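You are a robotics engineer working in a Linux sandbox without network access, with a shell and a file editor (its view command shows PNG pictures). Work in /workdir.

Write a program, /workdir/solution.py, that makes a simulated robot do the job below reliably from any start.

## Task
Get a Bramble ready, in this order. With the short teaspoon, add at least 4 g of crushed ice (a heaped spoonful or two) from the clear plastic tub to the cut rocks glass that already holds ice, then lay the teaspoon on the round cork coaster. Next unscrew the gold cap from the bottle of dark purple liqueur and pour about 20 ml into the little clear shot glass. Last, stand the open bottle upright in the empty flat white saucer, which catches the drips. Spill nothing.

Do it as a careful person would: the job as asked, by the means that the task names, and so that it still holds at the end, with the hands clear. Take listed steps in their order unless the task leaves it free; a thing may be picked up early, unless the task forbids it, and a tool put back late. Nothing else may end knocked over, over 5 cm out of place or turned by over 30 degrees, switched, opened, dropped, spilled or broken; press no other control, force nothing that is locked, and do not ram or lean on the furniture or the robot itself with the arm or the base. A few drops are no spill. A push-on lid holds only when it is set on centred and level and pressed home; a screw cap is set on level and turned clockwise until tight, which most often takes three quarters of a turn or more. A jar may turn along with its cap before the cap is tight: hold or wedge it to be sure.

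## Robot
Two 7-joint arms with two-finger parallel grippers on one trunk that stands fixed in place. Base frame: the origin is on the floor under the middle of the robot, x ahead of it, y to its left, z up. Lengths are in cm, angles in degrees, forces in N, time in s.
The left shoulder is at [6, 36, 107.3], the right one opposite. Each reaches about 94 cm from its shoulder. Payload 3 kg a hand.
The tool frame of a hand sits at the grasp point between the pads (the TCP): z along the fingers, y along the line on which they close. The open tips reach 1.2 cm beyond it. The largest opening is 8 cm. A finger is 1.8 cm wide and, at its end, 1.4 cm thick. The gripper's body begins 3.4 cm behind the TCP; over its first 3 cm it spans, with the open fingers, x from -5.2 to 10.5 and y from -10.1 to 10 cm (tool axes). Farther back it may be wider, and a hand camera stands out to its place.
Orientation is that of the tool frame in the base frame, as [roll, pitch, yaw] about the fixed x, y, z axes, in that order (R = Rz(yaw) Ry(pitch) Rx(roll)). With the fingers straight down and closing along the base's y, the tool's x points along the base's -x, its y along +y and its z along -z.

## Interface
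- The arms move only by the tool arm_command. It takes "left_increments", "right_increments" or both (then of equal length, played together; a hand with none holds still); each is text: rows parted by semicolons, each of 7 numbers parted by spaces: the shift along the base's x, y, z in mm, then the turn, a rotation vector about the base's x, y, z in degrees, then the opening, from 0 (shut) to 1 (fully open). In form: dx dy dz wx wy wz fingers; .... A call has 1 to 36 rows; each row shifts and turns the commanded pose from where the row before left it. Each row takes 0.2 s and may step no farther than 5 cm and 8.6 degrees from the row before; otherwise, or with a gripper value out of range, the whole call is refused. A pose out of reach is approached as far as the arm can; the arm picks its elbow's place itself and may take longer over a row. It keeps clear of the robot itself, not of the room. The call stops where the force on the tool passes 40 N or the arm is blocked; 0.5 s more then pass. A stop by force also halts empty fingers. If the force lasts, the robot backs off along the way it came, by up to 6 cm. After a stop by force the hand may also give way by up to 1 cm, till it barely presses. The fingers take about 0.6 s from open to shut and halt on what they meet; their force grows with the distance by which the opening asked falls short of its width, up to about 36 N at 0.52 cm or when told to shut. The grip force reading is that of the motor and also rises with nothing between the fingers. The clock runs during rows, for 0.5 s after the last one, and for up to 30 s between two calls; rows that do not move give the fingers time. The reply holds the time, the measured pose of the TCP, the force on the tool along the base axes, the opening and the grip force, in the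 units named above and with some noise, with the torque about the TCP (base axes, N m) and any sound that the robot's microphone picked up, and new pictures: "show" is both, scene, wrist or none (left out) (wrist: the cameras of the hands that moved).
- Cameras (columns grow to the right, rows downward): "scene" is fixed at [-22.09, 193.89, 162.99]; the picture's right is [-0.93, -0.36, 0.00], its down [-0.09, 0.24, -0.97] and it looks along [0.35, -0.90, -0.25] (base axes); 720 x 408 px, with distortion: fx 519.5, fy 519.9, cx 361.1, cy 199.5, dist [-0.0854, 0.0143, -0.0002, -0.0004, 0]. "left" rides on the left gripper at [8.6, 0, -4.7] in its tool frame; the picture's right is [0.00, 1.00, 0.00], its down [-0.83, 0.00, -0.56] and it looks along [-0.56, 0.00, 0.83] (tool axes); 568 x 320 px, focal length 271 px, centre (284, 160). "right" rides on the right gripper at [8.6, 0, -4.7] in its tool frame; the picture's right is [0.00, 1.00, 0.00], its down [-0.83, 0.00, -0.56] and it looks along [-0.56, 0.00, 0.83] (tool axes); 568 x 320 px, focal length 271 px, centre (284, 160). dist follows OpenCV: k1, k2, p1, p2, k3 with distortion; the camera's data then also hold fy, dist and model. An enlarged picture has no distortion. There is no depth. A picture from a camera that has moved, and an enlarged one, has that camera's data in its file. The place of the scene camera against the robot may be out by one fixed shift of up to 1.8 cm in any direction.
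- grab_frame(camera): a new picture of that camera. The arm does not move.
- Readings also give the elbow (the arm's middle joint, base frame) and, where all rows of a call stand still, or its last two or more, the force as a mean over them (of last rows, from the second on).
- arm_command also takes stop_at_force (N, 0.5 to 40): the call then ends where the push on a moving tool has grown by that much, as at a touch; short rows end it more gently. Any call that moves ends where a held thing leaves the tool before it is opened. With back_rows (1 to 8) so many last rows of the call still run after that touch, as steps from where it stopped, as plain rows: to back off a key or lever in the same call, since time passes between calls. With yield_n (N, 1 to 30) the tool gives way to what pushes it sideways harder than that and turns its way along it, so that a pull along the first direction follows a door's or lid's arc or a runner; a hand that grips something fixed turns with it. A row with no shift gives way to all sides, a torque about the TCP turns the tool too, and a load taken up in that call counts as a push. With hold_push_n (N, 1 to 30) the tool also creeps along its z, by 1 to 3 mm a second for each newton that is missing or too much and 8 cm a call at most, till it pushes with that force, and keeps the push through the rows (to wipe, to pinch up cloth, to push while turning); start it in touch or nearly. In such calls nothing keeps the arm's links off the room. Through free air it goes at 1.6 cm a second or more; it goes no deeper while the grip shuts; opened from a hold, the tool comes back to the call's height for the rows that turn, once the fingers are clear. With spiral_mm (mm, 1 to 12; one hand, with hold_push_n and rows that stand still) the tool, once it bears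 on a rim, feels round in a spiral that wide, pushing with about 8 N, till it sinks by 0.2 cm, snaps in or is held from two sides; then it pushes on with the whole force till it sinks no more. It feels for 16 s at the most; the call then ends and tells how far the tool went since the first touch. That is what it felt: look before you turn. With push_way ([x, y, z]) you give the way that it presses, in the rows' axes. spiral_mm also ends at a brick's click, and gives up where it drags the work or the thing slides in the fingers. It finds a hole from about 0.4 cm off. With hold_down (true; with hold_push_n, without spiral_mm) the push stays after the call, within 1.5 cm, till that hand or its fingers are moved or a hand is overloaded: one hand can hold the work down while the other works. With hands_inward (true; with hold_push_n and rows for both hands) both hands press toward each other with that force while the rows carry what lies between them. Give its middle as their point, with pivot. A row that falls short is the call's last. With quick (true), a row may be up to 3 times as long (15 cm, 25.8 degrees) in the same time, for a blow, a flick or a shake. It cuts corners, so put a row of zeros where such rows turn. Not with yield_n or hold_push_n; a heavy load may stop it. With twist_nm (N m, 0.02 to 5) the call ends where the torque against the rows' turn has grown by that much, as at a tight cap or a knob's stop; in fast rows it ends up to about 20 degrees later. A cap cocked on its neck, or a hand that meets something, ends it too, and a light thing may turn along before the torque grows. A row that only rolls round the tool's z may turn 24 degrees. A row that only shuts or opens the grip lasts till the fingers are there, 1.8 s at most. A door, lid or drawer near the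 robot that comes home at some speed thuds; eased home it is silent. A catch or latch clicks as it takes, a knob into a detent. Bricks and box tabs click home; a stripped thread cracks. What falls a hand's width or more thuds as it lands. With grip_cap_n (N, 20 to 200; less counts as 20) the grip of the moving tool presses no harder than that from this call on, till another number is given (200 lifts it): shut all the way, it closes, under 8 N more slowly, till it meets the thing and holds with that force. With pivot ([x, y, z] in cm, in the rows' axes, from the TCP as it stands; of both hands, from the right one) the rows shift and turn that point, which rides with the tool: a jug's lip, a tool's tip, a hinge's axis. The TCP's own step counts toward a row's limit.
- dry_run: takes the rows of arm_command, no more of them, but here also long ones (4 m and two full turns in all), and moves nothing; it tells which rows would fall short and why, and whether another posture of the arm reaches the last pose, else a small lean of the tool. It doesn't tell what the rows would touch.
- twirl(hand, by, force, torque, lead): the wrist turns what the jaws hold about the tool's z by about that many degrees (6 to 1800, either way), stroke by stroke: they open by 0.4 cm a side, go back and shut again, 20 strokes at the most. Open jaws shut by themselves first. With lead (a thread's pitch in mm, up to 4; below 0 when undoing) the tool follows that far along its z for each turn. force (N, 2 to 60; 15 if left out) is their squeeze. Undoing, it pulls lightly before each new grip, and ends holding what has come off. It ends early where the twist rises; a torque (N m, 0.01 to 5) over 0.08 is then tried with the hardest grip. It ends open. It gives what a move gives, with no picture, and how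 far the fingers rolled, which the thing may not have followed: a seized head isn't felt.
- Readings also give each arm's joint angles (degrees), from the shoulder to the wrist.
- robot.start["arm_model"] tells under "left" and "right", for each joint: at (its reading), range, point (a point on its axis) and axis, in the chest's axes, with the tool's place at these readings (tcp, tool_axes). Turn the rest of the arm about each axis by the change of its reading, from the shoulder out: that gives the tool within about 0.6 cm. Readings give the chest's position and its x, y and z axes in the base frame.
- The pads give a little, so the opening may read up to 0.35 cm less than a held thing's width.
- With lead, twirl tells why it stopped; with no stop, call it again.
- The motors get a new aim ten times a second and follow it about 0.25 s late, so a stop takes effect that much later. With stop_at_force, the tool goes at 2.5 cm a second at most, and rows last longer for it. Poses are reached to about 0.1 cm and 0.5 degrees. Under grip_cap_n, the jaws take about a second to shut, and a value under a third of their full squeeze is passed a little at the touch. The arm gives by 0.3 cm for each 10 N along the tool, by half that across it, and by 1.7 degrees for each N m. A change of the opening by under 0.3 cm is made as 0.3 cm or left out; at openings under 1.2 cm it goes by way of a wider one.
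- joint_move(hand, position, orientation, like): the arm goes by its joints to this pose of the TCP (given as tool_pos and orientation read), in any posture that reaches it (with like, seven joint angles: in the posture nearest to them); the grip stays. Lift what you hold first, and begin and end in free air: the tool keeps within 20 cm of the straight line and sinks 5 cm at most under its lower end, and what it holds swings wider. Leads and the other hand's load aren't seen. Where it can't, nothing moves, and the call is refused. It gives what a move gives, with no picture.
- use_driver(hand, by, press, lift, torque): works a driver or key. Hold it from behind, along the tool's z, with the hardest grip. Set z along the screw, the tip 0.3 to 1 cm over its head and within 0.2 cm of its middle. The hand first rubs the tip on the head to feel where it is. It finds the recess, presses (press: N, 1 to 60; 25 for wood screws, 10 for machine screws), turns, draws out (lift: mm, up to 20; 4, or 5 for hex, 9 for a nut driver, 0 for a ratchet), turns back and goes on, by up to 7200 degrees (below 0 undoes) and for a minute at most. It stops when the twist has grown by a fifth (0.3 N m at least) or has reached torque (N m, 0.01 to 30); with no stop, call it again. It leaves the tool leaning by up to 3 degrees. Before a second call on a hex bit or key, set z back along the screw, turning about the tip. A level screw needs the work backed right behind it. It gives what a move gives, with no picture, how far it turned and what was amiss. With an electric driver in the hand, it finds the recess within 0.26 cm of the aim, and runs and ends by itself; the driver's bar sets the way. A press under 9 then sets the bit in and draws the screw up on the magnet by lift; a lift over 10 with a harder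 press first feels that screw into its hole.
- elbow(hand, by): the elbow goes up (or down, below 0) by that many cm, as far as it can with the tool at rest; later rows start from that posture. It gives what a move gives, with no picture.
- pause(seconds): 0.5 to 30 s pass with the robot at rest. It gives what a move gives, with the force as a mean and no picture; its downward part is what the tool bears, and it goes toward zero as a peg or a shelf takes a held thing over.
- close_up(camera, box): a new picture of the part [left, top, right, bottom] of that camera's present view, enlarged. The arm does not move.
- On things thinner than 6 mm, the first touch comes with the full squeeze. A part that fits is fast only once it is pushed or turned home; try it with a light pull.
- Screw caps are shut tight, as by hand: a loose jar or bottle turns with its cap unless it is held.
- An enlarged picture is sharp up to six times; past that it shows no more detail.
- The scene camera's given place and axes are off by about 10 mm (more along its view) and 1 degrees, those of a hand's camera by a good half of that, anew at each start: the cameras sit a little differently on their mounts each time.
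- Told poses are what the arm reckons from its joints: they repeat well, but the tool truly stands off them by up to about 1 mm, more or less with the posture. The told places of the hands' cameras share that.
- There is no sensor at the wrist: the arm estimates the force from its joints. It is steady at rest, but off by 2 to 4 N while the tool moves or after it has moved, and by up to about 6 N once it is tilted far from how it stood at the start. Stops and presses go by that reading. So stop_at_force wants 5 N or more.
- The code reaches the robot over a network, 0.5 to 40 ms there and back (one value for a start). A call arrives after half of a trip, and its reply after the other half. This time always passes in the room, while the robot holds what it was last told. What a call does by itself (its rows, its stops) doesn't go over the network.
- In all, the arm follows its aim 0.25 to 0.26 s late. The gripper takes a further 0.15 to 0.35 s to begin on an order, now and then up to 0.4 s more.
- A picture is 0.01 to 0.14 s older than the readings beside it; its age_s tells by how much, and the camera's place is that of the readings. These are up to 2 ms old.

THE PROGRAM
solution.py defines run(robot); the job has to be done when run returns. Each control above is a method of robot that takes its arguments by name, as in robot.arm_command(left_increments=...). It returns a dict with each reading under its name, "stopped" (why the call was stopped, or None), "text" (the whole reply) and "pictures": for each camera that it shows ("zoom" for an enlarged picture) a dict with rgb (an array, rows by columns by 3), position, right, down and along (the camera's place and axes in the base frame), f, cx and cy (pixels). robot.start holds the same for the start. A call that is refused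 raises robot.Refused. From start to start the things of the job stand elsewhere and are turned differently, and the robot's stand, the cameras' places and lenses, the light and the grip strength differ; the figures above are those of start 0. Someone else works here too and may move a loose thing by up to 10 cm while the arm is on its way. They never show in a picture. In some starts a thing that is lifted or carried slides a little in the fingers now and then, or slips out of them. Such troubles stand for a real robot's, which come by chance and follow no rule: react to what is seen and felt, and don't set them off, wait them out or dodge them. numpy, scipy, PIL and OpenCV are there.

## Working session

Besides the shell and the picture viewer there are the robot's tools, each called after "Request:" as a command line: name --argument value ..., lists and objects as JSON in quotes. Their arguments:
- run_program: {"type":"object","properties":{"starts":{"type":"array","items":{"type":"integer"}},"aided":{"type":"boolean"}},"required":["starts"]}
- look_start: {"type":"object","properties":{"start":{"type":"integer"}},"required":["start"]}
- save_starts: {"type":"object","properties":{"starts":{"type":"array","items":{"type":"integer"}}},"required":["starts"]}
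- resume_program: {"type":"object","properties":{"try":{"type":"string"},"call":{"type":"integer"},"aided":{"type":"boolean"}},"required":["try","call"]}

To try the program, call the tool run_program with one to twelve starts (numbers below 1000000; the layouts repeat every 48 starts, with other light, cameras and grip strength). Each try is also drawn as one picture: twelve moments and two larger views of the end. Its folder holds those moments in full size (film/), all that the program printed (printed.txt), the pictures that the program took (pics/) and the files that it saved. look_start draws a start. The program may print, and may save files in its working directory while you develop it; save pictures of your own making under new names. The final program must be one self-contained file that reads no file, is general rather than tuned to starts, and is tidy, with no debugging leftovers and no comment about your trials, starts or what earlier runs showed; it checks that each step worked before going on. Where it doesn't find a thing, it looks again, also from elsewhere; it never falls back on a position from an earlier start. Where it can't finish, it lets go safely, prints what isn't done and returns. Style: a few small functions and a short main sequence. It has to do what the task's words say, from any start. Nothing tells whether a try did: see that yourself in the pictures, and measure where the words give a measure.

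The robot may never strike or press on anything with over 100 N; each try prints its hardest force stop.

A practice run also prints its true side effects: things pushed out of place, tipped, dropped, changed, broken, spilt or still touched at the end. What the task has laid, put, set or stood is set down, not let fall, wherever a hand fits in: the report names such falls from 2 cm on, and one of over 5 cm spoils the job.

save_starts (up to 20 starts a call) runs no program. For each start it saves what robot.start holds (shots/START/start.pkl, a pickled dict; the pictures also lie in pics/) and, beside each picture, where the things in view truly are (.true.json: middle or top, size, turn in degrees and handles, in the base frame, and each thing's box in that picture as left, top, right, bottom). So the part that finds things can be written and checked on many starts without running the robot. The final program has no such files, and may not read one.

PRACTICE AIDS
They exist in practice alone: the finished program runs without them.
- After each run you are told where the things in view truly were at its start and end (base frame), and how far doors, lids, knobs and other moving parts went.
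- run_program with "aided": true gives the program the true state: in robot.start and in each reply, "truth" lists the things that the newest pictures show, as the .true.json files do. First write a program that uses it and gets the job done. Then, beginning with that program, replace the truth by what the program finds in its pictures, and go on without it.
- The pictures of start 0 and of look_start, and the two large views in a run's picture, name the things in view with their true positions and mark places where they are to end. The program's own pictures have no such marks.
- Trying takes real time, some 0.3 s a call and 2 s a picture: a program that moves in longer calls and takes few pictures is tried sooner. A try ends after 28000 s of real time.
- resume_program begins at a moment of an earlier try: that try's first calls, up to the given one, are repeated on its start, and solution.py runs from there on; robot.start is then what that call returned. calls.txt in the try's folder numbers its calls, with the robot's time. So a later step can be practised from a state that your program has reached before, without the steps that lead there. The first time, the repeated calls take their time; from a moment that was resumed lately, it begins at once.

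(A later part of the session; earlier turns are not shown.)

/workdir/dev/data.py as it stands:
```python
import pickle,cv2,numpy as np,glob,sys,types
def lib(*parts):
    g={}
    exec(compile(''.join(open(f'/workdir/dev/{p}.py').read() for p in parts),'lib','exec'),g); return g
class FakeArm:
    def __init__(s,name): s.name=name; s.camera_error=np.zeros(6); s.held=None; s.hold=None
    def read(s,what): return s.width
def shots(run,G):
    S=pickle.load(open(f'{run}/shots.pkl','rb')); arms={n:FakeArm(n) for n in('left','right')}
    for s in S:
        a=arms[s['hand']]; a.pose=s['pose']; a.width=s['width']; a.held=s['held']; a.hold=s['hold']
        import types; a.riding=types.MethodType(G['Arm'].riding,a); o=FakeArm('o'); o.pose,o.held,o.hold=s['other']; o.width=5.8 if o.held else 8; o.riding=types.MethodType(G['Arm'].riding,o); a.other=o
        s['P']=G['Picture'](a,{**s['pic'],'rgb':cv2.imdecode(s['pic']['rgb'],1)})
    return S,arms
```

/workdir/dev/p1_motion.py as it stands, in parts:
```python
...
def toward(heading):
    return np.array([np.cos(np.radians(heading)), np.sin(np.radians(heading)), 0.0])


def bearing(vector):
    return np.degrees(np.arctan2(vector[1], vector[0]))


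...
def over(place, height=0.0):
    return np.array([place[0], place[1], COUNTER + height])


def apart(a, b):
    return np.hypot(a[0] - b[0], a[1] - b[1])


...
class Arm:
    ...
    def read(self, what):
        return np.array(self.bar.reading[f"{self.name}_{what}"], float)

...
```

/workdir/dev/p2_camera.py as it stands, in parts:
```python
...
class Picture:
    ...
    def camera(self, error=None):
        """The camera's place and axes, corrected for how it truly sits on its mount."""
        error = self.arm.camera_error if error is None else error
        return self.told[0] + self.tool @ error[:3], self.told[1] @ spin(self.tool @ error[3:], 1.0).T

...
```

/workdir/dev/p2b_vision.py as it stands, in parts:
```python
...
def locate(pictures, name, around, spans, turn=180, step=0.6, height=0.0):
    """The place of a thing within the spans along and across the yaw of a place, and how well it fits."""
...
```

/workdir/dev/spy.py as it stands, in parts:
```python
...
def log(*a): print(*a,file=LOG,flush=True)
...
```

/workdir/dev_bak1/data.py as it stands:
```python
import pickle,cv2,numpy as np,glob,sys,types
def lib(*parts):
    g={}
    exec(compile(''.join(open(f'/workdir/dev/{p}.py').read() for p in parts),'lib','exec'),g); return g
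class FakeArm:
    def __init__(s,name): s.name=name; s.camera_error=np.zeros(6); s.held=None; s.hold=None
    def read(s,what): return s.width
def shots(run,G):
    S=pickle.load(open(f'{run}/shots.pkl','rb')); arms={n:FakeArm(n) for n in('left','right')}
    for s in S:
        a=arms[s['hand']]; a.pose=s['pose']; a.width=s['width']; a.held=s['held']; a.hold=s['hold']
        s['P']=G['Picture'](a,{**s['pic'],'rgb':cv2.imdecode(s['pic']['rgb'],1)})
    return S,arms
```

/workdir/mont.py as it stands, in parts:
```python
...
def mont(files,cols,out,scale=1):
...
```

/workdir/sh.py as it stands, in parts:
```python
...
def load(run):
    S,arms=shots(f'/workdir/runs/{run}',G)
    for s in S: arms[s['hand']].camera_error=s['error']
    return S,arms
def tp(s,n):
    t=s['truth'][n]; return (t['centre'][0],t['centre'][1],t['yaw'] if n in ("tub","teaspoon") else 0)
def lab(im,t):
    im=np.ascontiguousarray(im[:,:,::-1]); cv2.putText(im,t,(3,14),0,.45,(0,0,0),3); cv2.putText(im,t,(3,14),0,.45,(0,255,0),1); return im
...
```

```bash
cd /workdir && ls runs/ | tail -30; cat dev/spy.py dev/trace.py build.sh build_aided.sh sh.py t39.py t46.py
```

```text
008_start0
009_start0
010_start0
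011_start0
012_start0
013_start0
013_start1
014_start0
015_start0
016_start1
016_start12
016_start13
016_start21
016_start26
016_start3
016_start4
016_start8
017_start4
018_start0
018_start2
018_start5
018_start8
019_start10
019_start11
019_start2
019_start5
019_start6
019_start7
019_start8
019_start9


import json as _json, pickle as _pickle
NAMES={'teaspoon':'teaspoon','ice tub':'tub','cut rocks glass':'rocks glass','spare coaster':'coaster','blackberry liqueur bottle':'bottle','shot glass':'shot glass','lemon slice dish':'saucer','lid':'cap'}
TRUTH={}; SEEN=set(); SHOTS=[]; BAR=[]; LOG=open('log.txt','w'); CALLS=[0]
def log(*a): print(*a,file=LOG,flush=True)
def say(*a): print(*a); log(*a)
class Spy:
    def __init__(s,robot):
        s.robot=robot; s.start=robot.start; s.Refused=robot.Refused; s.last=robot.start; s.note(robot.start)
    def note(s,r):
        SEEN.clear()
        for t in r.get('truth',[]):
            n=NAMES.get(t['name'])
            if n:
                old=TRUTH.get(n); SEEN.add(n)
                if old and not old.get('held') and not any(a.held==n for a in BAR[0].arms) and apart(old['centre'],t['centre'])>.8 and n!='cap':
                    say('  ** MOVED',n,np.array(old['centre']),'->',np.array(t['centre']),'yaw',old['yaw'],t['yaw'],'tilt',t['tilt'],'t',old['t'],s.last.get('time'))
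                TRUTH[n]=dict(t,t=s.last.get('time'))
        for a in BAR[0].arms if BAR else ():
            if a.held in TRUTH: TRUTH[a.held]['held']=True
    def __getattr__(s,name):
        def call(**k):
            r=getattr(s.robot,name)(**k); CALLS[0]+=1
            if 'time' in r: s.last=r
            s.note(r)
            if r.get('stopped'): (log if 'as much as was asked' in r['stopped'] or name=='twirl' else say)('  stop:',name,r['stopped'][:160],'t',r['time'],[f.name for f in _tb.extract_stack()][-6:-3])
            for key in r:
                if 'sound' in key or 'heard' in key: say('  SOUND',r[key],r.get('time'))
            if name in('grab_frame','close_up'):
                pic=list(r['pictures'].values())[0]; a=[a for a in BAR[0].arms if a.name==k['camera']][0]
                who=[f.name for f in _tb.extract_stack()][-8:-2]
                SHOTS.append(dict(pic={**pic,'rgb':cv2.imencode('.png',pic['rgb'])[1]},kind=name,hand=a.name,pose=a.pose,q=a.read('joint angles'),width=float(a.read('width')),held=a.held,hold=a.hold,other=(a.other.pose,a.other.held,a.other.hold),tag=who[-2] if who[-1] in('snapshot','close_up') else who[-1],who=who,truth={n:dict(t) for n,t in TRUTH.items()},seen=set(SEEN),places=dict(BAR[0].places),edge=BAR[0].edge,time=s.last['time'],error=a.camera_error.copy(),call=CALLS[0]))
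            return r
        return call
def true_place(n):
    t=TRUTH[n]; return (t['centre'][0],t['centre'][1],t['yaw'] if n in('tub','teaspoon') else 0)
def miss(n,p):
    if n not in TRUTH: return 0,0
    t=true_place(n); return apart(t,p),(swing(t[2],p[2]) if n=='teaspoon' else min(swing(t[2],p[2]),swing(t[2]+180,p[2])) if n=='tub' else 0)
_locate=locate; SC=[]
def locate(P,name,*a,**k):
    r=_locate(P,name,*a,**k); SC.append(r[1]); return r
_sight=sight
def sight(picture,name,around=None):
    SC.clear(); r=_sight(picture,name,around); d,y=miss(name,BAR[0].places[name])
    (say if not r or d>.8 or y>6 else log)('  sight',name,picture.arm.name,r,'miss %.1f/%.0f'%(d,y),['%.2f'%s for s in SC],'shot',len(SHOTS)-1,'t',BAR[0].reading['time']); return r
_refit=refit
def refit(holder,picture,name,*a):
    def off():
        t=TRUTH[holder.held]; p,A=holder.load_pose; return A.T@(np.array(t['centre'])-p-A@[0,0,SHAPES[holder.held][3]/2]),t['tilt']-np.degrees(np.arccos(min(1,A[2,2])))
    if holder.held not in SEEN: r=_refit(holder,picture,name,*a); (log if r else say)('  refit',name,r); return r
    o=off(); r=_refit(holder,picture,name,*a); n=off()
    (say if not r or np.linalg.norm(n[0])>.7 or np.linalg.norm(o[0])>.9 else log)('  refit',name,r,'off %s %.0f -> %s %.0f'%(*o,*n),'w',holder.read('width'),'shot',len(SHOTS)-1); return r
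_spoonfuls=spoonfuls; NOTES=[]
def spoonfuls(arm):
    r=_spoonfuls(arm); NOTES.append('%.2f'%r); return r
_dark=dark_depth
def dark_depth(d):
    r=_dark(d); w=(d>.35).mean(); A=[a for a in BAR[0].arms if a.held=='bottle'][0].load_pose[1]
    if w>.003: NOTES.append('%.1f:%.0f'%(np.degrees(np.arccos(A[2,2])),millilitres(r)))
    return r
_sites=ice_sites
def ice_sites(arm):
    r=_sites(arm); NOTES.append('ice %.1f-%.1f'%(min(s[2] for s in r),max(s[2] for s in r))); log(np.array(r)[:,2]); return r
_shifted=shifted
def shifted(P,name,*a):
    r=_shifted(P,name,*a)
    if name=='cap' and 'cap' in TRUTH: NOTES.append('cap %s %.2f'%(r[0]+UP-TRUTH['cap']['centre'],r[1]))
    return r
_persist=persist
def persist(bar,step):
    t=bar.reading['time']; c=_time.process_time(); log('==',step.__name__,t,'call',CALLS[0]); r=_persist(bar,step)
    if step is survey: NOTES.append(' '.join('%s %.1f'%(n[:3],miss(n,p)[0]) for n,p in bar.places.items())+' board %.0f'%(bar.along_and_depth(bar.clutter[5][1])[0]-200 if len(bar.clutter)>5 else 0))
    (say if NOTES or not r else log)('=',step.__name__,'%.0f-%.0f'%(t,bar.reading['time']),'cpu %.0f'%(_time.process_time()-c),*NOTES); NOTES.clear(); return r
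_Bar=Bar
def Bar(robot):
    BAR.append(_Bar(robot)); return BAR[0]
_run=run
def run(robot):
    VERBOSE[0]=False; t0=_time.time()
    try: _run(Spy(robot)); say('end %.0f real %.0f'%(BAR[0].reading['time'],_time.time()-t0))
    except Exception as e: print('FAILED',repr(e),[f'{f.name}:{f.lineno}' for f in _tb.extract_tb(e.__traceback__)])
    _pickle.dump(SHOTS,open('shots.pkl','wb'))


import time as _time, traceback as _tb
VERBOSE=[True]
np.set_printoptions(precision=1,suppress=True,linewidth=200)
_plan=Arm.plan; _strain=Arm.strain; _LOG=[]
def _ease(self,q,blocks,others):
    balls = self.balls(q); body = balls[:, :6 + len(HAND_BALLS)]
    room = gaps(balls, blocks).min(1); floor=(body[..., 2] - body[..., 3]).min(1) - COUNTER
    d=np.linalg.norm(balls[:,:,None,:3]-others[:,:3],axis=-1)-balls[...,3:]-others[:,3]
    play = np.minimum(q - self.linkage.low, self.linkage.high - q).min(1)
    j = self.linkage.forward(q)[3]
    return np.stack([room,floor,d.min((1,2)),play,10*np.sqrt(np.abs(np.linalg.eigvalsh(j @ j.transpose(0, 2, 1))[:, 0]))],1)
def _strain2(self,q,blocks,others):
    r=_strain(self,q,blocks,others); _LOG.append((q,blocks,others,r)); return r
def _plan2(self,paths,*a,**k):
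    _LOG.clear(); t=_time.process_time(); r=_plan(self,paths,*a,**k)
    who=[f.name for f in _tb.extract_stack() if f.name not in('reach','glide','straight_way','approach','_plan2')][-1]
    if VERBOSE[0] and (who!='rise' or r is None):
        if r is None:
            print('  plan FAILED',who,self.name,len(paths),self.read('joint angles'))
            for q,b,o,x in _LOG[-4:]:
                e=_ease(self,q,b,o); print('     n',len(q),'finite',np.isfinite(x).sum(),'bad',(e<[.3,.3,.96,3.6,.36]).sum(0),'e.g.',q[0],e[0])
        else:
            e=_ease(self,r[1],*_LOG[-1][1:3])
            print('  plan',who,self.name,'%d/%d'%(r[0],len(paths)),'end',paths[r[0]][-1][0],'q',r[1][-1].round(),'ease',e.min(0),'cpu %.1f'%(_time.process_time()-t))
    return r
Arm.plan=_plan2; Arm.strain=_strain2

_can=Arm.can_follow
def _can2(self,path):
    r=_can(self,path)
    if not r and VERBOSE[0]: print('  DRY RUN says no:',self.bar.robot.dry_run(**self.increments(self.legs(path)))['text'][:300])
    return r
Arm.can_follow=_can2
cat dev/p1_motion.py dev/p2_camera.py dev/p2b_vision.py dev/p2c_looks.py dev/p3_job.py > solution.py
cat dev/p1_motion.py dev/p2_camera.py dev/p2b_vision.py dev/p2c_looks.py dev/p3_job.py dev/trace.py dev/spy.py > solution.py
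"""python3 sh.py run out cols [tag|indices] [crop]"""
import sys; sys.path.insert(0,'/workdir/dev')
from data import *; from mont import mont
G=lib('p1_motion','p2_camera','p2b_vision','p2c_looks'); globals().update(G); np.set_printoptions(precision=2,suppress=True,linewidth=200)
def load(run):
    S,arms=shots(f'/workdir/runs/{run}',G)
    for s in S: arms[s['hand']].camera_error=s['error']
    return S,arms
def tp(s,n):
    t=s['truth'][n]; return (t['centre'][0],t['centre'][1],t['yaw'] if n in ("tub","teaspoon") else 0)
def lab(im,t):
    im=np.ascontiguousarray(im[:,:,::-1]); cv2.putText(im,t,(3,14),0,.45,(0,0,0),3); cv2.putText(im,t,(3,14),0,.45,(0,255,0),1); return im
def bowlcrop(s,r=50,k=2,marks=True):
    p,R=s['pose']; pos,ax=p+R@s['hold'][0],R@s['hold'][1]; P=s['P']; x,y=P.pixels(pos+ax@BOWL).astype(int)
    im=cv2.resize(P.rgb,None,fx=k,fy=k,interpolation=cv2.INTER_CUBIC)
    if marks:
        for u,v in P.pixels(pos+np.array(bowl(2.25,1.4,14))@ax.T): cv2.circle(im,(int((u+.5)*k),int((v+.5)*k)),1,(255,0,0),-1)
    return im[max(0,(y-r)*k):(y+r+25)*k,(x-r)*k:(x+r)*k]
if __name__=='__main__':
    S,_=load(sys.argv[1]); sel=sys.argv[4:]
    idx=[i for i,s in enumerate(S) if str(i) in sel or s['tag'] in sel]
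    mont([lab(S[i]['P'].rgb,f"{i} {S[i]['tag']} {S[i]['time']}") for i in idx],int(sys.argv[3]),sys.argv[2])
from sh import *
ims=[]
for a in sys.argv[1:]:
    run,i,n=a.split(':'); S,_=load(run); s=S[int(i)]; P=s['P']; im=P.rgb.copy(); pl=tp(s,n) if n in s['truth'] else s['places'][n]
    eye=P.camera()[0]; A=spin(UP,pl[2] if n in ("tub","teaspoon") else bearing(eye-over(pl)))
    for (x,y),e in zip(P.pixels(over(pl)+OUTLINES[n][:3].T@A.T),OUTLINES[n][6]):
        if e>0 and abs(x)<2e3 and abs(y)<2e3: cv2.circle(im,(int(x+.5),int(y+.5)),1,(255,0,0),-1)
    ims.append(lab(im,a))
mont(ims,3,'v/a.png')
from sh import *
CAL=pickle.load(open('v/cal.pkl','rb')); L=[]
for run in sorted(r.split('/')[-2] for r in glob.glob('runs/01[68]*/shots.pkl')):
    S,arms=load(run); st=int(run.split('start')[1])
    if run<'017':
        for h in arms: arms[h].camera_error=CAL[st,h]
        L+=[(f'16/{st}/{i}',s['tag'][7:],s) for i,s in enumerate(S) if s['tag'].startswith('glance')]
    else:
        import re
        for n,i in re.findall(r'sight (.*?) (?:left|right) .* shot (\d+)',open(f'runs/{run}/log.txt').read()): L.append((f'18/{st}/{i}',n,S[int(i)]))
if __name__=='__main__':
  for least in map(float,sys.argv[1:]):
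    G['LEAST'][0]=least; R={}
    for nm,n,s in L:
        if n not in s['seen'] or not(s['held'] or s['other'][1]): continue
        pl=tp(s,n); q,sc=locate([s['P']],n,pl,(1.5,1.5),8); r,rs=locate([s['P']],n,pl,(13,13))
        w=(*(over(pl)+6*toward(len(R.get(n,[]))*77))[:2],pl[2]); f=locate([s['P']],n,w,(1.5,1.5),8)[1]
        R.setdefault(n,[]).append((sc,f,apart(q,pl),rs if apart(r,pl)>2 or swing(r[2],pl[2])>15 and swing(r[2],pl[2])<165 else 0,nm))
    print('least',least)
    for n,r in R.items():
        r.sort(); print(' ',n,len(r),'true',['%.2f %s'%(x[0],x[4]) for x in r[:4]],'med %.2f'%r[len(r)//2][0],'wrong place',np.sort([x[1] for x in r])[-3:],'err max %.1f'%max(x[2] for x in r),'rivals',['%.2f>%.2f %s'%(x[3],x[0],x[4]) for x in r if x[3]])
```

```bash
cd /workdir && for s in 6 7 10 11; do echo "=== $s"; cut -c1-220 runs/019_start$s/log.txt | head -70; done
```

```text
=== 6
== survey 0.0 call 0
  sight teaspoon left True miss 0.0/0 ['0.06', '0.57'] shot 8 t 50.3
= survey 0-50 cpu 24 roc 0.1 coa 0.1 bot 0.1 sho 0.2 sau 0.0 tub 0.0 tea 0.0 board 86
== add_ice 50.3 call 36
  sight tub left True miss 0.1/0 ['0.67'] shot 9 t 58.2
[3.  3.  3.2 3.  3.  4.2 3.  4.  4.4 4.2 4.6 4.8 5.2 5.6 6.  5.8 6.  6.4 6.  6.2 6.6]
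  sight teaspoon left True miss 0.0/0 ['0.61', '0.61'] shot 12 t 66.7
  sight teaspoon left True miss 0.0/0 ['0.65'] shot 13 t 69.6
  stop: arm_command stopped in row 15 (left hand): the force on the tool changed by as much as was asked; the commanded pose now lies on the row's line, as far along as the tool go t 89.0 ['put_spoon_aside', 'put_aside',
  sight teaspoon left True miss 0.2/1 ['0.56', '0.56'] shot 14 t 97.6
  ** MOVED teaspoon [47.4 23.7 90.7] -> [48.4 28.1 90.7] yaw 97.0 94.0 tilt 11 t 97.6 100.0
  sight teaspoon left True miss 0.8/1 ['0.31', '0.61'] shot 15 t 100.0
  ** MOVED teaspoon [48.5 28.2 90.7] -> [48.9 29.8 90.7] yaw 94.0 94.0 tilt 18 t 100.0 102.7
  sight teaspoon left True miss 0.4/4 ['0.45', '0.53'] shot 16 t 107.8
  sight teaspoon left True miss 0.1/2 ['0.56', '0.56'] shot 17 t 114.4
  sight teaspoon left True miss 0.1/2 ['0.61', '0.61'] shot 18 t 116.9
  refit empty bowl False off [0.1 0.1 0. ] 18 -> [0.1 0.1 0. ] 18 w 0.57 shot 19
  sight tub left True miss 0.0/0 ['0.74'] shot 20 t 134.4
  sight tub left True miss 0.1/0 ['0.77'] shot 21 t 136.6
  sight rocks glass left True miss 0.3/0 ['0.50', '0.50'] shot 22 t 148.1
  refit empty bowl False off [0.1 0.2 0. ] 20 -> [0.1 0.2 0. ] 20 w 0.57 shot 25
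  sight tub left True miss 14.1/89 ['0.56', '0.64'] shot 26 t 165.4
  stop: arm_command stopped in row 5 (left hand): the force on the tool passed its limit at 57 N (the readings are from after the stop); the commanded pose is now the measured one t 175.9 ['put_aside', 'set_down', 'follo
  stop: arm_command stopped in row 5 (left hand): the force on the tool passed its limit at 58 N (the readings are from after the stop); the commanded pose is now the measured one t 185.6 ['put_aside', 'set_down', 'follo
  stop: arm_command stopped in row 5 (left hand): the force on the tool passed its limit at 45 N (the readings are from after the stop); the commanded pose is now the measured one t 195.3 ['put_aside', 'set_down', 'follo
  stop: arm_command stopped in row 5 (left hand): the force on the tool passed its limit at 45 N (the readings are from after the stop); the commanded pose is now the measured one t 204.7 ['put_aside', 'set_down', 'follo
= add_ice 50-205 cpu 36 ice 3.0-6.6 1.61 0.48 0.38 0.39 0.37 0.40
  stop: arm_command stopped in row 5 (left hand): the force on the tool passed its limit at 45 N (the readings are from after the stop); the commanded pose is now the measured one t 214.1 ['put_aside', 'set_down', 'follo
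end 216 real 438
=== 7
== survey 0.0 call 0
  sight teaspoon left True miss 0.2/0 ['0.05', '0.49'] shot 8 t 50.9
= survey 0-51 cpu 24 roc 0.0 coa 0.1 bot 0.1 sho 0.0 sau 0.1 tub 0.3 tea 0.2 board 85
== add_ice 50.9 call 36
  sight tub left True miss 0.1/0 ['0.71'] shot 9 t 59.1
[2.2 2.2 2.4 2.4 2.2 3.6 2.4 3.4 3.6 3.6 4.  4.2 4.4 5.  5.4 5.2 5.4 5.8 5.4 5.6 6. ]
  sight teaspoon left True miss 0.1/0 ['0.64'] shot 12 t 66.5
  sight teaspoon left True miss 0.1/0 ['0.64'] shot 13 t 68.2
  refit empty bowl True off [-0.1  0.1 -0. ] -0 -> [-0.1  0.2 -0. ] -0 w 0.57 shot 14
  sight tub left True miss 0.1/0 ['0.68'] shot 15 t 81.3
  sight tub left False miss 0.1/0 ['0.42', '0.44'] shot 16 t 83.4
  sight tub right True miss 0.3/0 ['0.77'] shot 17 t 90.9
  sight tub left True miss 0.0/0 ['0.73'] shot 18 t 101.7
  sight tub left False miss 0.0/0 ['0.37', '0.45'] shot 19 t 103.9
  sight rocks glass left True miss 0.1/0 ['0.54', '0.54'] shot 20 t 116.2
  refit empty bowl True off [-0.1  0.1  0. ] 3 -> [-0.1  0.2  0. ] 2 w 0.53 shot 23
  sight tub left True miss 12.7/89 ['0.60', '0.67'] shot 24 t 134.3
  stop: arm_command stopped in row 5 (left hand): the force on the tool passed its limit at 53 N (the readings are from after the stop); the commanded pose is now the measured one t 144.1 ['put_aside', 'set_down', 'follo
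  stop: arm_command stopped in row 5 (left hand): the force on the tool passed its limit at 54 N (the readings are from after the stop); the commanded pose is now the measured one t 152.0 ['put_aside', 'set_down', 'follo
  stop: arm_command stopped in row 5 (left hand): the force on the tool passed its limit at 46 N (the readings are from after the stop); the commanded pose is now the measured one t 161.0 ['put_aside', 'set_down', 'follo
  stop: arm_command stopped in row 5 (left hand): the force on the tool passed its limit at 55 N (the readings are from after the stop); the commanded pose is now the measured one t 169.9 ['put_aside', 'set_down', 'follo
= add_ice 51-170 cpu 22 ice 2.2-6.0 1.07 0.19 0.19 0.25 0.24 0.24
  stop: arm_command stopped in row 5 (left hand): the force on the tool passed its limit at 46 N (the readings are from after the stop); the commanded pose is now the measured one t 178.9 ['put_aside', 'set_down', 'follo
end 180 real 373
=== 10
== survey 0.0 call 0
  sight teaspoon left True miss 0.1/1 ['0.03', '0.44'] shot 8 t 52.3
= survey 0-52 cpu 24 roc 0.1 coa 0.2 bot 0.1 sho 0.3 sau 0.1 tub 0.2 tea 0.1 board 85
== add_ice 52.3 call 36
  sight tub left True miss 0.1/0 ['0.79'] shot 9 t 60.8
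[2.6 2.8 3.  2.6 2.6 3.8 2.8 3.8 4.2 4.2 4.4 4.8 4.8 5.4 5.8 5.6 5.8 6.2 5.8 6.  6.6]
  sight teaspoon left True miss 0.0/1 ['0.57', '0.57'] shot 12 t 68.9
  sight teaspoon left True miss 0.1/1 ['0.66'] shot 13 t 71.2
  stop: arm_command stopped in row 15 (left hand): the force on the tool changed by as much as was asked; the commanded pose now lies on the row's line, as far along as the tool go t 94.0 ['put_spoon_aside', 'put_aside',
  sight teaspoon left True miss 0.2/3 ['0.60', '0.60'] shot 14 t 102.6
  sight teaspoon left True miss 0.1/1 ['0.62', '0.62'] shot 15 t 105.1
  refit empty bowl True off [0.1 0.1 0. ] 3 -> [-0.2  0.1  0. ] 2 w 0.61 shot 16
  sight tub left True miss 0.1/0 ['0.77'] shot 17 t 124.4
  sight tub left True miss 0.1/0 ['0.58', '0.58'] shot 18 t 126.5
  sight rocks glass left True miss 0.1/0 ['0.66'] shot 19 t 137.7
  refit empty bowl True off [-0.2  0.1  0. ] 2 -> [-0.2 -0.   0. ] 1 w 0.61 shot 22
  sight tub left True miss 0.5/0 ['0.64'] shot 23 t 156.4
  sight tub left True miss 0.3/0 ['0.56', '0.56'] shot 24 t 158.4
  sight rocks glass left True miss 0.3/0 ['0.69'] shot 25 t 170.2
= add_ice 52-181 cpu 16 ice 2.6-6.6 1.48 0.30 1.52 0.29
== lay_spoon 180.9 call 126
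  refit empty bowl True off [-0.2 -0.  -0. ] 2 -> [-0.2 -0.  -0. ] 2 w 0.61 shot 28
  sight coaster left True miss 0.1/0 ['0.71'] shot 29 t 189.9
  sight coaster left True miss 0.0/0 ['0.77'] shot 30 t 191.6
  stop: arm_command stopped in row 15 (left hand): the force on the tool changed by as much as was asked; the commanded pose now lies on the row's line, as far along as the tool go t 196.1 ['persist', 'lay_spoon', 'set_d
  sight teaspoon left True miss 0.1/1 ['0.45', '0.45'] shot 31 t 198.5
  sight coaster left True miss 0.2/0 ['0.59', '0.59'] shot 32 t 198.5
= lay_spoon 181-205 cpu 4
== uncap 205.2 call 148
  sight bottle right True miss 0.1/0 ['0.64'] shot 33 t 212.2
  sight bottle right True miss 0.1/0 ['0.56', '0.56'] shot 34 t 213.4
  sight bottle right True miss 0.1/0 ['0.70'] shot 35 t 214.7
  stop: twirl it has come off its thread and is still held t 265.6 ['run', 'persist', 'persist']
= uncap 205-268 cpu 3 cap [ 0.  -0.3 -0.3] 0.80
== put_cap_away 267.7 call 176
  stop: arm_command stopped in row 17 (left hand): the force on the tool changed by as much as was asked; the commanded pose now lies on the row's line, as far along as the tool go t 279.3 ['put_cap_aside', 'put_aside', 
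= put_cap_away 268-286 cpu 1
== pour 285.6 call 189
  sight shot glass left True miss 0.3/0 ['0.84'] shot 38 t 291.4
  sight shot glass left False miss 0.3/0 ['0.29', '0.45'] shot 39 t 310.1
  sight shot glass left True miss 0.2/0 ['0.84'] shot 40 t 325.2
  sight shot glass left False miss 0.2/0 ['0.32', '0.45'] shot 41 t 340.1
  sight shot glass left True miss 0.2/0 ['0.86'] shot 42 t 355.3
  sight shot glass left False miss 0.2/0 ['0.32', '0.46'] shot 43 t 368.9
  sight shot glass left True miss 0.3/0 ['0.85'] shot 44 t 383.6
  sight shot glass left False miss 0.3/0 ['0.30', '0.45'] shot 45 t 398.9
  sight shot glass left True miss 0.2/0 ['0.84'] shot 46 t 415.1
  sight shot glass left False miss 0.2/0 ['0.34', '0.46'] shot 47 t 430.9
= pour 286-441 cpu 19
  stop: arm_command stopped in row 17 (right hand): the force on the tool changed by as much as was asked; the commanded pose now lies on the row's line, as far along as the tool g t 451.1 ['let_go', 'release_bottle', 's
end 460 real 779
=== 11
== survey 0.0 call 0
  sight teaspoon left True miss 1.6/5 ['0.07', '0.51'] shot 8 t 49.4
= survey 0-49 cpu 22 roc 0.0 coa 0.3 bot 0.1 sho 0.2 sau 0.1 tub 0.2 tea 1.6 board 83
== add_ice 49.4 call 36
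  sight tub left True miss 0.1/0 ['0.78'] shot 9 t 57.4
[6.6 6.2 5.8 6.4 5.8 5.6 6.  5.4 4.8 4.8 4.4 4.  4.2 3.6 2.8 4.  2.8 2.8 3.  2.8 2.8]
  sight teaspoon left True miss 0.3/1 ['0.58', '0.58'] shot 12 t 67.3
  sight teaspoon left True miss 0.4/1 ['0.54', '0.54'] shot 13 t 73.2
  ** MOVED teaspoon [53.  10.8 90.7] -> [59.6 12.  90.7] yaw 109.0 111.0 tilt 18 t 73.2 75.7
  sight teaspoon left True miss 0.9/4 ['0.07', '0.55'] shot 14 t 75.7
  sight teaspoon left True miss 0.1/3 ['0.57', '0.57'] shot 15 t 83.2
  sight teaspoon left True miss 0.6/3 ['0.64'] shot 16 t 85.7
  sight tub left True miss 0.1/0 ['0.76'] shot 17 t 101.1
[6.6 6.2 6.  6.4 6.  5.8 6.  5.6 5.  4.8 4.6 4.2 4.2 3.8 3.  4.  3.  3.  3.2 3.  3. ]
  sight tub left True miss 0.1/0 ['0.76'] shot 20 t 115.3
[6.6 6.  5.8 6.4 6.  5.8 6.  5.6 5.  4.8 4.6 4.2 4.2 3.8 3.  4.  3.  2.8 3.2 2.8 2.8]
  sight tub left True miss 0.2/0 ['0.77'] shot 23 t 130.5
[6.4 5.8 5.8 6.2 5.8 5.6 5.6 5.4 4.8 4.6 4.4 4.  4.  3.6 2.8 4.  2.8 2.6 3.  2.6 2.6]
  sight tub left True miss 0.2/0 ['0.75'] shot 26 t 146.5
[6.4 6.  5.8 6.4 6.  5.8 5.8 5.4 5.  4.8 4.6 4.2 4.2 3.8 3.  4.  3.  2.8 3.2 2.8 2.8]
= add_ice 49-150 cpu 14 ice 2.8-6.6 ice 3.0-6.6 ice 2.8-6.6 ice 2.6-6.4 ice 2.8-6.4
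end 156 real 255
```

```bash
cd /workdir && python3 t39.py 019_start6:25:tub 019_start6:26:tub 019_start7:23:tub 019_start7:24:tub "019_start10:39:shot glass" "019_start10:41:shot glass"
```

```text
(no output)
```

View /workdir/v/a.png

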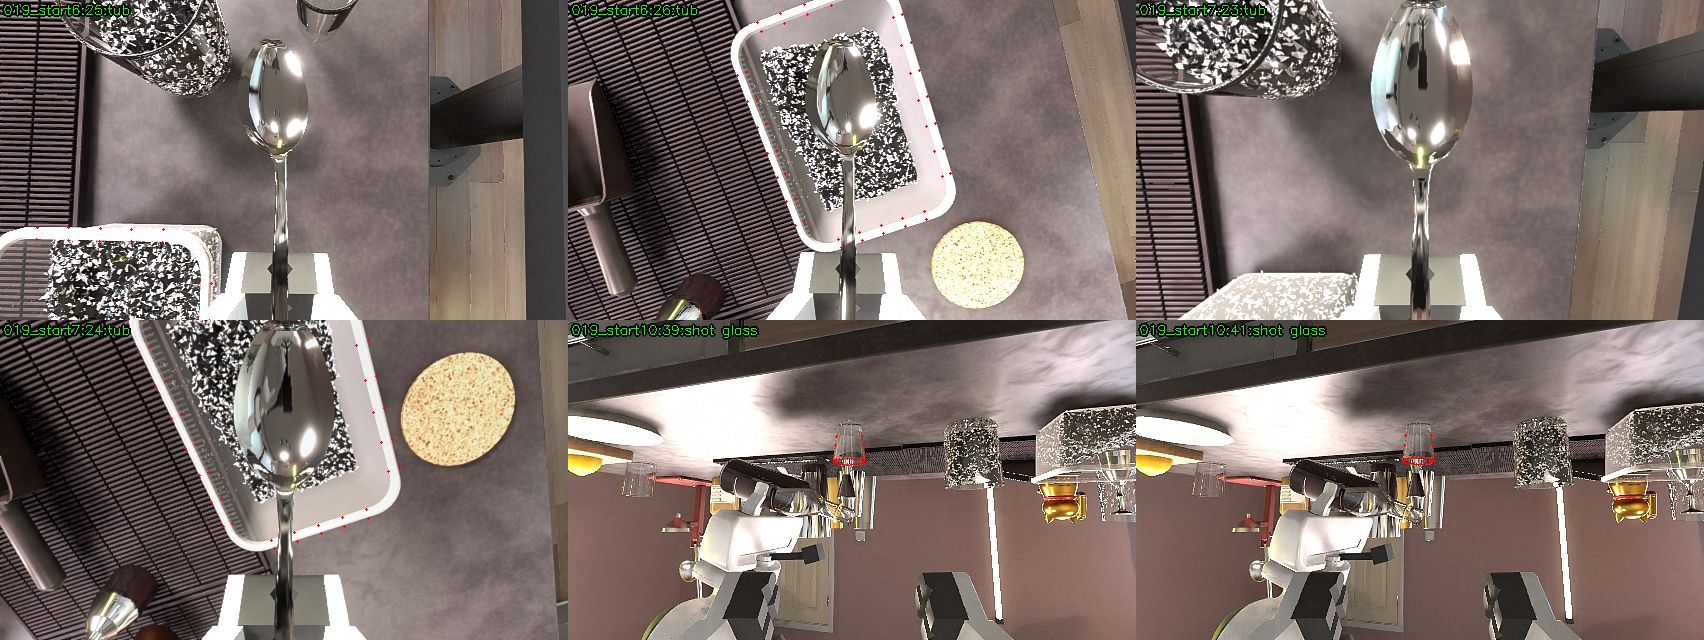

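```bash
cd /workdir && cat > t48.py <<'EOF'
from sh import *
import re
def sightings(pat='runs/0[12]*/shots.pkl',first='018'):
    L=[]
    for run in sorted(r.split('/')[-2] for r in glob.glob(pat)):
        if run<first: continue
        S,arms=load(run)
        for n,i in re.findall(r'sight (.*?) (?:left|right) .* shot (\d+)',open(f'runs/{run}/log.txt').read()): L.append((f'{run[1:3]}/{run[9:]}/{i}',n,S[int(i)]))
    return L
if __name__=='__main__':
    L=sightings()
    for nm,n,s in L:
        if n=='shot glass' and s['other'][1]=='bottle':
            pl=tp(s,n); P=s['P']; eye=P.camera()[0]; d=eye-over(pl,3); down=np.degrees(np.arctan2(d[2],np.hypot(*d[:2])))
            q,sc=locate([P],n,pl,(1.5,1.5),8); r,rs=locate([P],n,pl,(13,13))
            f=[locate([P],n,(*(over(pl)+6*toward(bearing(d)+k))[:2],0),(1.5,1.5),8)[1] for k in (0,60,90,120,180,240,270,300)]
            print(nm,'dist %.0f down %.0f'%(np.linalg.norm(d),down),'true %.2f err %.1f'%(sc,apart(q,pl)),'rival %.2f at %.1f'%(rs,apart(r,pl)),'wrong',np.array(f))
EOF
python3 t48.py; grep -n "left the tool" runs/*/calls.txt | cut -c1-300; grep -n -B3 -A6 "left the tool" runs/01*/log.txt | cut -c1-260
```

```text
18/0/61 dist 30 down 70 true 0.47 err 0.3 rival 0.47 at 0.3 wrong [0.33 0.11 0.34 0.27 0.17 0.1  0.14 0.21]
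18/0/62 dist 23 down 27 true 0.58 err 0.0 rival 0.39 at 14.2 wrong [0.18 0.25 0.18 0.15 0.32 0.36 0.28 0.24]
18/8/52 dist 52 down 35 true 0.58 err 0.3 rival 0.58 at 0.3 wrong [0.13 0.1  0.09 0.14 0.26 0.19 0.15 0.16]
18/8/53 dist 22 down 17 true 0.61 err 0.4 rival 0.60 at 9.7 wrong [0.21 0.09 0.09 0.09 0.5  0.51 0.32 0.22]
19/10/38 dist 28 down 51 true 0.84 err 0.3 rival 0.84 at 0.3 wrong [0.12 0.38 0.2  0.25 0.1  0.13 0.17 0.17]
19/10/39 dist 42 down 16 true 0.29 err 0.7 rival 0.45 at 8.4 wrong [0.18 0.36 0.35 0.11 0.12 0.16 0.16 0.3 ]
19/10/40 dist 28 down 51 true 0.84 err 0.2 rival 0.84 at 0.2 wrong [0.1  0.15 0.19 0.18 0.12 0.25 0.17 0.14]
19/10/41 dist 42 down 16 true 0.32 err 0.3 rival 0.45 at 8.3 wrong [0.2  0.4  0.4  0.18 0.14 0.14 0.15 0.28]
19/10/42 dist 28 down 51 true 0.86 err 0.2 rival 0.86 at 0.2 wrong [0.11 0.16 0.25 0.24 0.12 0.26 0.21 0.13]
19/10/43 dist 42 down 16 true 0.32 err 0.3 rival 0.46 at 8.3 wrong [0.24 0.42 0.37 0.18 0.15 0.15 0.13 0.32]
19/10/44 dist 28 down 50 true 0.85 err 0.3 rival 0.85 at 0.3 wrong [0.11 0.16 0.22 0.21 0.11 0.26 0.21 0.12]
19/10/45 dist 42 down 16 true 0.30 err 0.2 rival 0.45 at 12.5 wrong [0.2  0.41 0.39 0.14 0.11 0.12 0.14 0.3 ]
19/10/46 dist 28 down 50 true 0.84 err 0.2 rival 0.84 at 0.2 wrong [0.12 0.16 0.2  0.19 0.13 0.28 0.24 0.13]
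19/10/47 dist 42 down 16 true 0.34 err 0.6 rival 0.46 at 8.4 wrong [0.16 0.4  0.37 0.16 0.13 0.23 0.22 0.3 ]
19/2/36 dist 27 down 70 true 0.78 err 0.2 rival 0.78 at 0.2 wrong [0.08 0.17 0.24 0.15 0.35 0.4  0.18 0.18]
19/2/37 dist 29 down 26 true 0.71 err 0.3 rival 0.71 at 0.3 wrong [0.15 0.15 0.21 0.28 0.24 0.33 0.31 0.29]
19/5/36 dist 28 down 70 true 0.53 err 0.2 rival 0.53 at 0.2 wrong [0.09 0.12 0.14 0.19 0.31 0.42 0.23 0.14]
19/5/37 dist 30 down 16 true 0.46 err 0.2 rival 0.48 at 13.7 wrong [0.17 0.35 0.36 0.06 0.3  0.1  0.1  0.25]
19/8/47 dist 52 down 35 true 0.56 err 0.4 rival 0.56 at 0.4 wrong [0.14 0.1  0.11 0.13 0.25 0.19 0.19 0.2 ]
19/8/48 dist 22 down 17 true 0.59 err 0.2 rival 0.61 at 9.4 wrong [0.2  0.08 0.09 0.09 0.5  0.48 0.3  0.2 ]
19/9/38 dist 28 down 70 true 0.73 err 0.1 rival 0.73 at 0.1 wrong [0.09 0.16 0.21 0.16 0.33 0.23 0.14 0.09]
19/9/39 dist 42 down 26 true 0.47 err 0.0 rival 0.47 at 0.0 wrong [0.14 0.15 0.25 0.32 0.23 0.28 0.27 0.28]
runs/019_start8/log.txt-11-  sight teaspoon right True miss 0.0/1 ['0.34', '0.52'] shot 14 t 84.3
runs/019_start8/log.txt-12-  sight teaspoon right True miss 0.0/1 ['0.55', '0.55'] shot 15 t 90.6
runs/019_start8/log.txt-13-  sight teaspoon right True miss 0.0/0 ['0.52', '0.52'] shot 16 t 93.5
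runs/019_start8/log.txt:14:  stop: arm_command stopped in row 5 (right hand): the held thing left the tool; the commanded pose is now the measured one t 101.7 ['add_ice', 'take_spoon', 'follow']
runs/019_start8/log.txt-15-  sight teaspoon right True miss 0.2/1 ['0.57', '0.57'] shot 17 t 114.8
runs/019_start8/log.txt-16-  sight tub right True miss 0.1/1 ['0.75'] shot 18 t 123.1
runs/019_start8/log.txt-17-[6.6 6.  5.8 6.2 5.8 5.6 5.8 5.4 5.  4.8 4.6 4.  4.2 3.6 2.8 4.  2.8 2.8 3.  2.8 2.8]
runs/019_start8/log.txt-18-  sight teaspoon right True miss 0.2/2 ['0.56', '0.56'] shot 21 t 131.1
runs/019_start8/log.txt-19-  sight teaspoon right True miss 0.1/0 ['0.53', '0.53'] shot 22 t 133.7
runs/019_start8/log.txt-20-  stop: arm_command stopped in row 14 (right hand): the force on the tool changed by as much as was asked; the commanded pose now lies on the row's line, as far along as the tool g t 155.5 ['put_spoon_aside', 'put_aside', 'set_down']
```

```bash
cd /workdir && cat > t49.py <<'EOF'
from sh import *
ims=[]
for run in sorted(r.split('/')[-2] for r in glob.glob('runs/01[689]*/shots.pkl')):
    S,arms=load(run); I=[i for i,s in enumerate(S) if s['tag']=='wall_brightness' or 'wall' in s['tag']]
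    print(run,len(I),[s['tag'] for s in S if s['kind']=='close_up'][-1:])
    if I: ims.append(lab(cv2.resize(S[I[0]]['P'].rgb,(280,280)),f'{run} {I[0]}'))
mont(ims,6,'v/a.png')
EOF
python3 t49.py
```

```text
016_start1 0 ['relief']
016_start12 0 ['level']
016_start13 0 ['relief']
016_start21 0 ['level']
016_start26 0 ['relief']
016_start3 0 ['level']
016_start4 0 ['relief']
016_start8 0 ['level']
018_start0 37 ['wall_brightness']
018_start2 0 ['ice_sites']
018_start5 0 ['ice_sites']
018_start8 61 ['wall_brightness']
019_start10 0 ['ice_sites']
019_start11 0 ['ice_sites']
019_start2 45 ['wall_brightness']
019_start5 36 ['wall_brightness']
019_start6 0 ['ice_sites']
019_start7 0 ['ice_sites']
019_start8 62 ['wall_brightness']
019_start9 39 ['wall_brightness']
```

View /workdir/v/a.png

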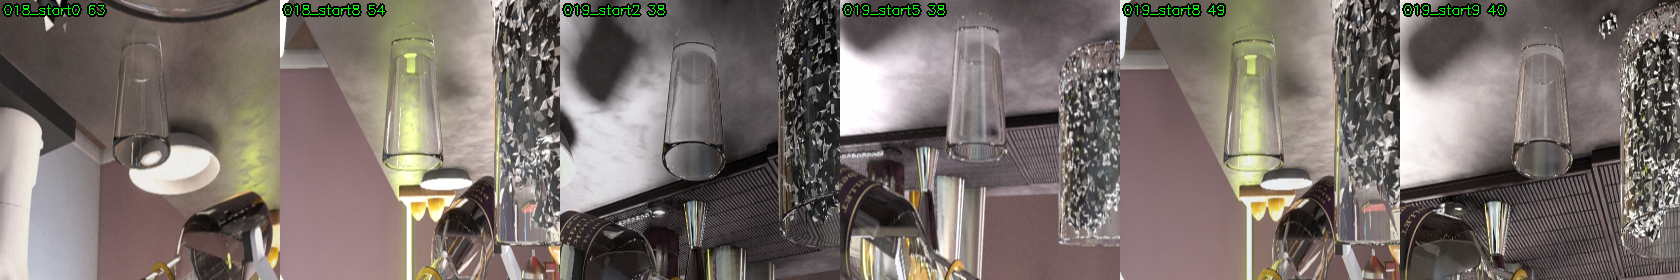

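```bash
cd /workdir && ls runs/019_start9 | head -20; cat > t50.py <<'EOF'
from sh import *
S,_=load('019_start9')
for i,s in enumerate(S[:41]): print(i,s['tag'],s['hand'],s['time'],s['held'],end=' | ')
ims=[lab(S[i]['P'].rgb,str(i)) for i in (21,22,23,24,25,27,28,29,30)]
mont(ims,3,'v/a.png')
EOF
python3 t50.py; cut -c1-200 runs/019_start9/log.txt | head -40
```

```text
calls.txt
film
film.png
log.txt
pics
printed.txt
shots.pkl
solution.py
0 find_counter left 0.0 None | 1 find_counter right 0.0 None | 2 overview left 4.8 None | 3 overview left 8.3 None | 4 overview left 11.9 None | 5 overview right 19.3 None | 6 overview right 22.7 None | 7 overview right 25.9 None | 8 find left 49.9 None | 9 find left 58.5 None | 10 ice_sites left 58.5 None | 11 ice_sites left 59.7 None | 12 approach left 67.7 None | 13 approach left 70.3 None | 14 approach left 99.4 None | 15 approach left 102.3 None | 16 check_spoon left 111.6 teaspoon | 17 approach left 120.9 teaspoon | 18 approach left 123.5 teaspoon | 19 approach left 135.1 teaspoon | 20 spoonfuls left 135.1 teaspoon | 21 spoonfuls left 145.9 teaspoon | 22 check_spoon left 147.9 teaspoon | 23 approach left 154.1 teaspoon | 24 approach left 156.1 teaspoon | 25 approach left 168.1 teaspoon | 26 spoonfuls left 168.1 teaspoon | 27 spoonfuls left 177.0 teaspoon | 28 check_spoon left 178.5 teaspoon | 29 approach left 184.2 teaspoon | 30 approach left 185.9 teaspoon | 31 find left 193.1 None | 32 find left 193.1 None | 33 approach right 206.6 None | 34 approach right 207.8 None | 35 approach right 208.9 None | 36 reach_for_cap left 225.4 None | 37 reach_for_cap left 227.7 None | 38 find left 292.7 None | 39 pour left 313.1 None | 40 wall_brightness left 314.5 None | == survey 0.0 call 0
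  sight teaspoon left True miss 0.1/2 ['0.07', '0.60'] shot 8 t 49.9
= survey 0-50 cpu 23 roc 0.1 coa 0.0 bot 0.2 sho 0.1 sau 0.1 tub 0.2 tea 0.1 board 84
== add_ice 49.9 call 36
  sight tub left True miss 0.1/0 ['0.83'] shot 9 t 58.5
[6.4 6.  5.6 6.2 5.8 5.6 5.8 5.4 4.8 4.6 4.4 4.  4.  3.8 2.8 3.8 2.8 2.6 3.  2.8 2.6]
  sight teaspoon left True miss 0.2/1 ['0.56', '0.56'] shot 12 t 67.7
  sight teaspoon left True miss 0.2/0 ['0.54', '0.54'] shot 13 t 70.3
  stop: arm_command stopped in row 16 (left hand): the force on the tool changed by as much as was asked; the commanded pose now lies on the row's line, as far along as the tool go t 91.7 ['put_spoon_
  sight teaspoon left True miss 0.2/2 ['0.50', '0.50'] shot 14 t 99.4
  sight teaspoon left True miss 0.2/0 ['0.62', '0.62'] shot 15 t 102.3
  refit empty bowl True off [-0.2  0.1 -0. ] 3 -> [-0.   0.1 -0.1] 1 w 0.6 shot 16
  sight tub left True miss 0.1/1 ['0.78'] shot 17 t 120.9
  sight tub left True miss 0.2/0 ['0.63'] shot 18 t 123.5
  sight rocks glass left True miss 0.1/0 ['0.54', '0.54'] shot 19 t 135.1
  refit empty bowl True off [-0.1  0.1 -0.1] 3 -> [-0.1 -0.  -0. ] 2 w 0.6 shot 22
  sight tub left True miss 0.0/0 ['0.63'] shot 23 t 154.1
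  sight tub left True miss 0.3/0 ['0.54', '0.56'] shot 24 t 156.1
  sight rocks glass left True miss 0.2/0 ['0.62'] shot 25 t 168.1
= add_ice 50-177 cpu 17 ice 2.6-6.4 1.48 0.28 1.32 0.35
== lay_spoon 177.0 call 126
  refit empty bowl True off [0. 0. 0.] 2 -> [ 0.  0. -0.] 2 w 0.6 shot 28
  sight coaster left True miss 0.1/0 ['0.83'] shot 29 t 184.2
  sight coaster left True miss 0.1/0 ['0.87'] shot 30 t 185.9
  stop: arm_command stopped in row 15 (left hand): the force on the tool changed by as much as was asked; the commanded pose now lies on the row's line, as far along as the tool go t 190.5 ['persist',
  sight teaspoon left True miss 0.1/1 ['0.52', '0.52'] shot 31 t 193.1
  sight coaster left True miss 0.0/0 ['0.71'] shot 32 t 193.1
= lay_spoon 177-200 cpu 3
== uncap 199.7 call 148
  sight bottle right True miss 0.1/0 ['0.72'] shot 33 t 206.6
  sight bottle right True miss 0.2/0 ['0.63'] shot 34 t 207.8
  sight bottle right True miss 0.1/0 ['0.68'] shot 35 t 208.9
  stop: twirl it has come off its thread and is still held t 265.4 ['run', 'persist', 'persist']
= uncap 200-268 cpu 3 cap [-0.1 -0.  -0.1] 0.84
== put_cap_away 267.5 call 176
  stop: arm_command stopped in row 17 (left hand): the force on the tool changed by as much as was asked; the commanded pose now lies on the row's line, as far along as the tool go t 278.8 ['put_cap_a
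= put_cap_away 268-285 cpu 1
== pour 285.3 call 189
  sight shot glass left True miss 0.2/0 ['0.73'] shot 38 t 292.7
  sight shot glass left True miss 0.1/0 ['0.47', '0.47'] shot 39 t 313.1
```

View /workdir/v/a.png

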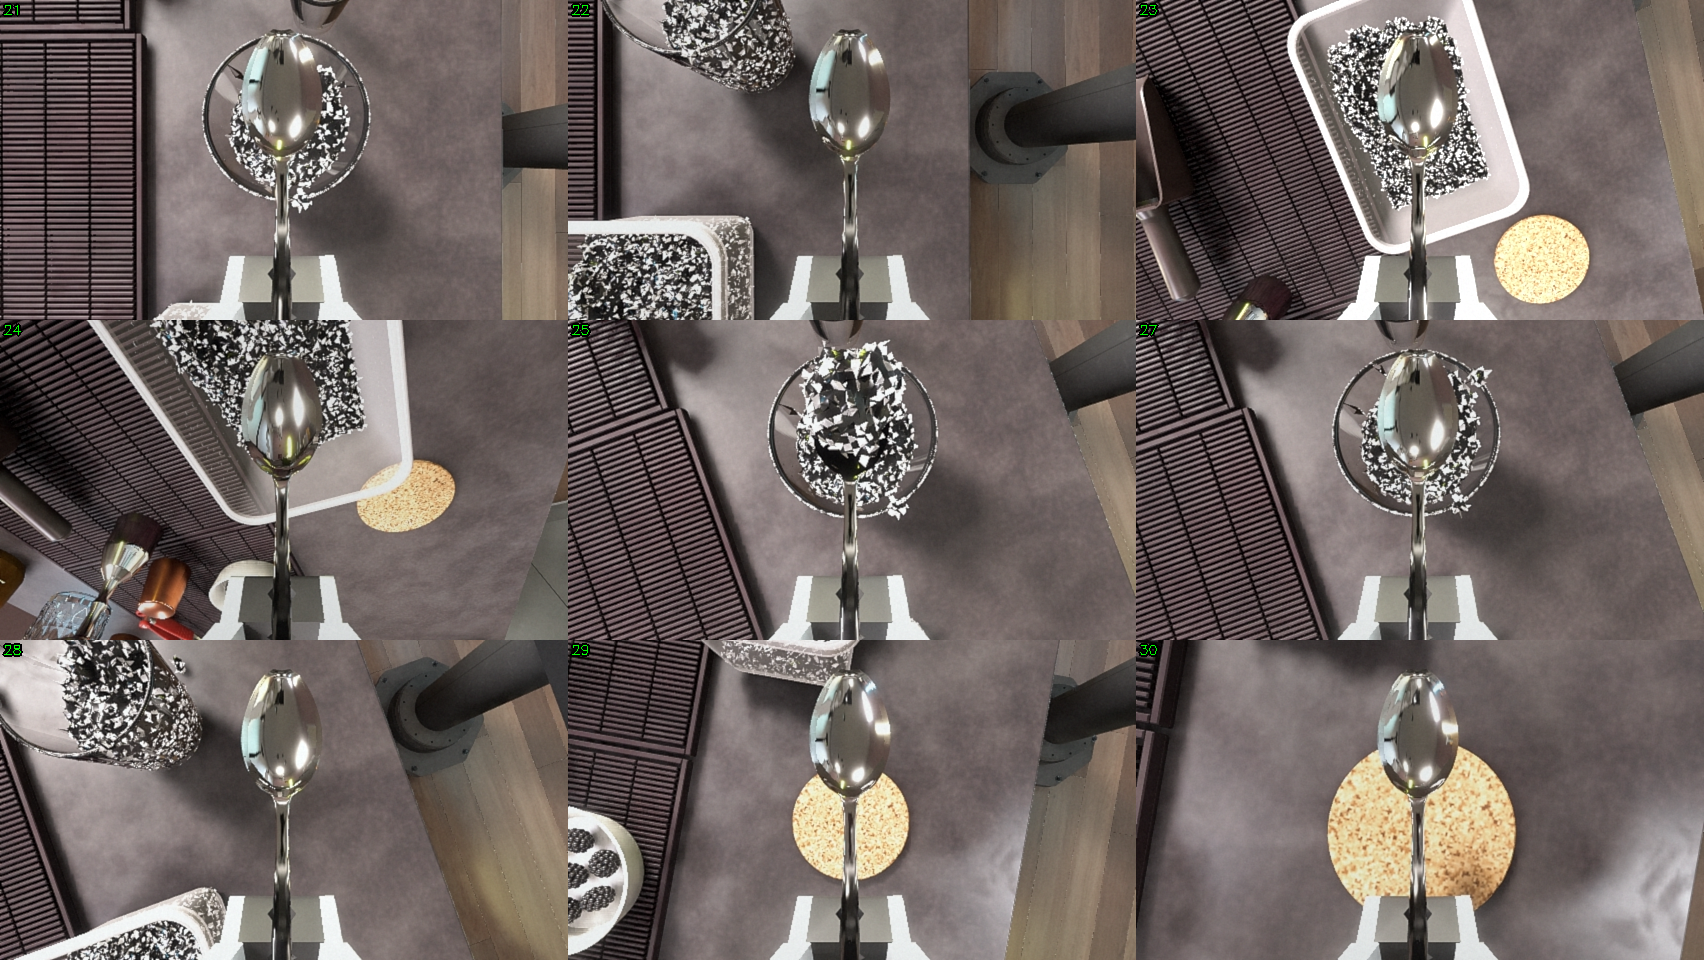

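```bash
cd /workdir && cat > t50.py <<'EOF'
from sh import *
ims=[]
for run in sys.argv[1:]:
    S,_=load(run)
    for i,s in enumerate(S):
        if s['tag']=='spoonfuls' and 'tip_into_glass' in s['who']:
            ims.append(lab(S[i]['P'].rgb[:260,150:420],f'{run[4:]} {i}'))
mont(ims,8,'v/a.png')
EOF
python3 t50.py 019_start9 019_start2 019_start5 019_start8 019_start10 019_start6 019_start7 018_start0 018_start8
```

```text
(no output)
```

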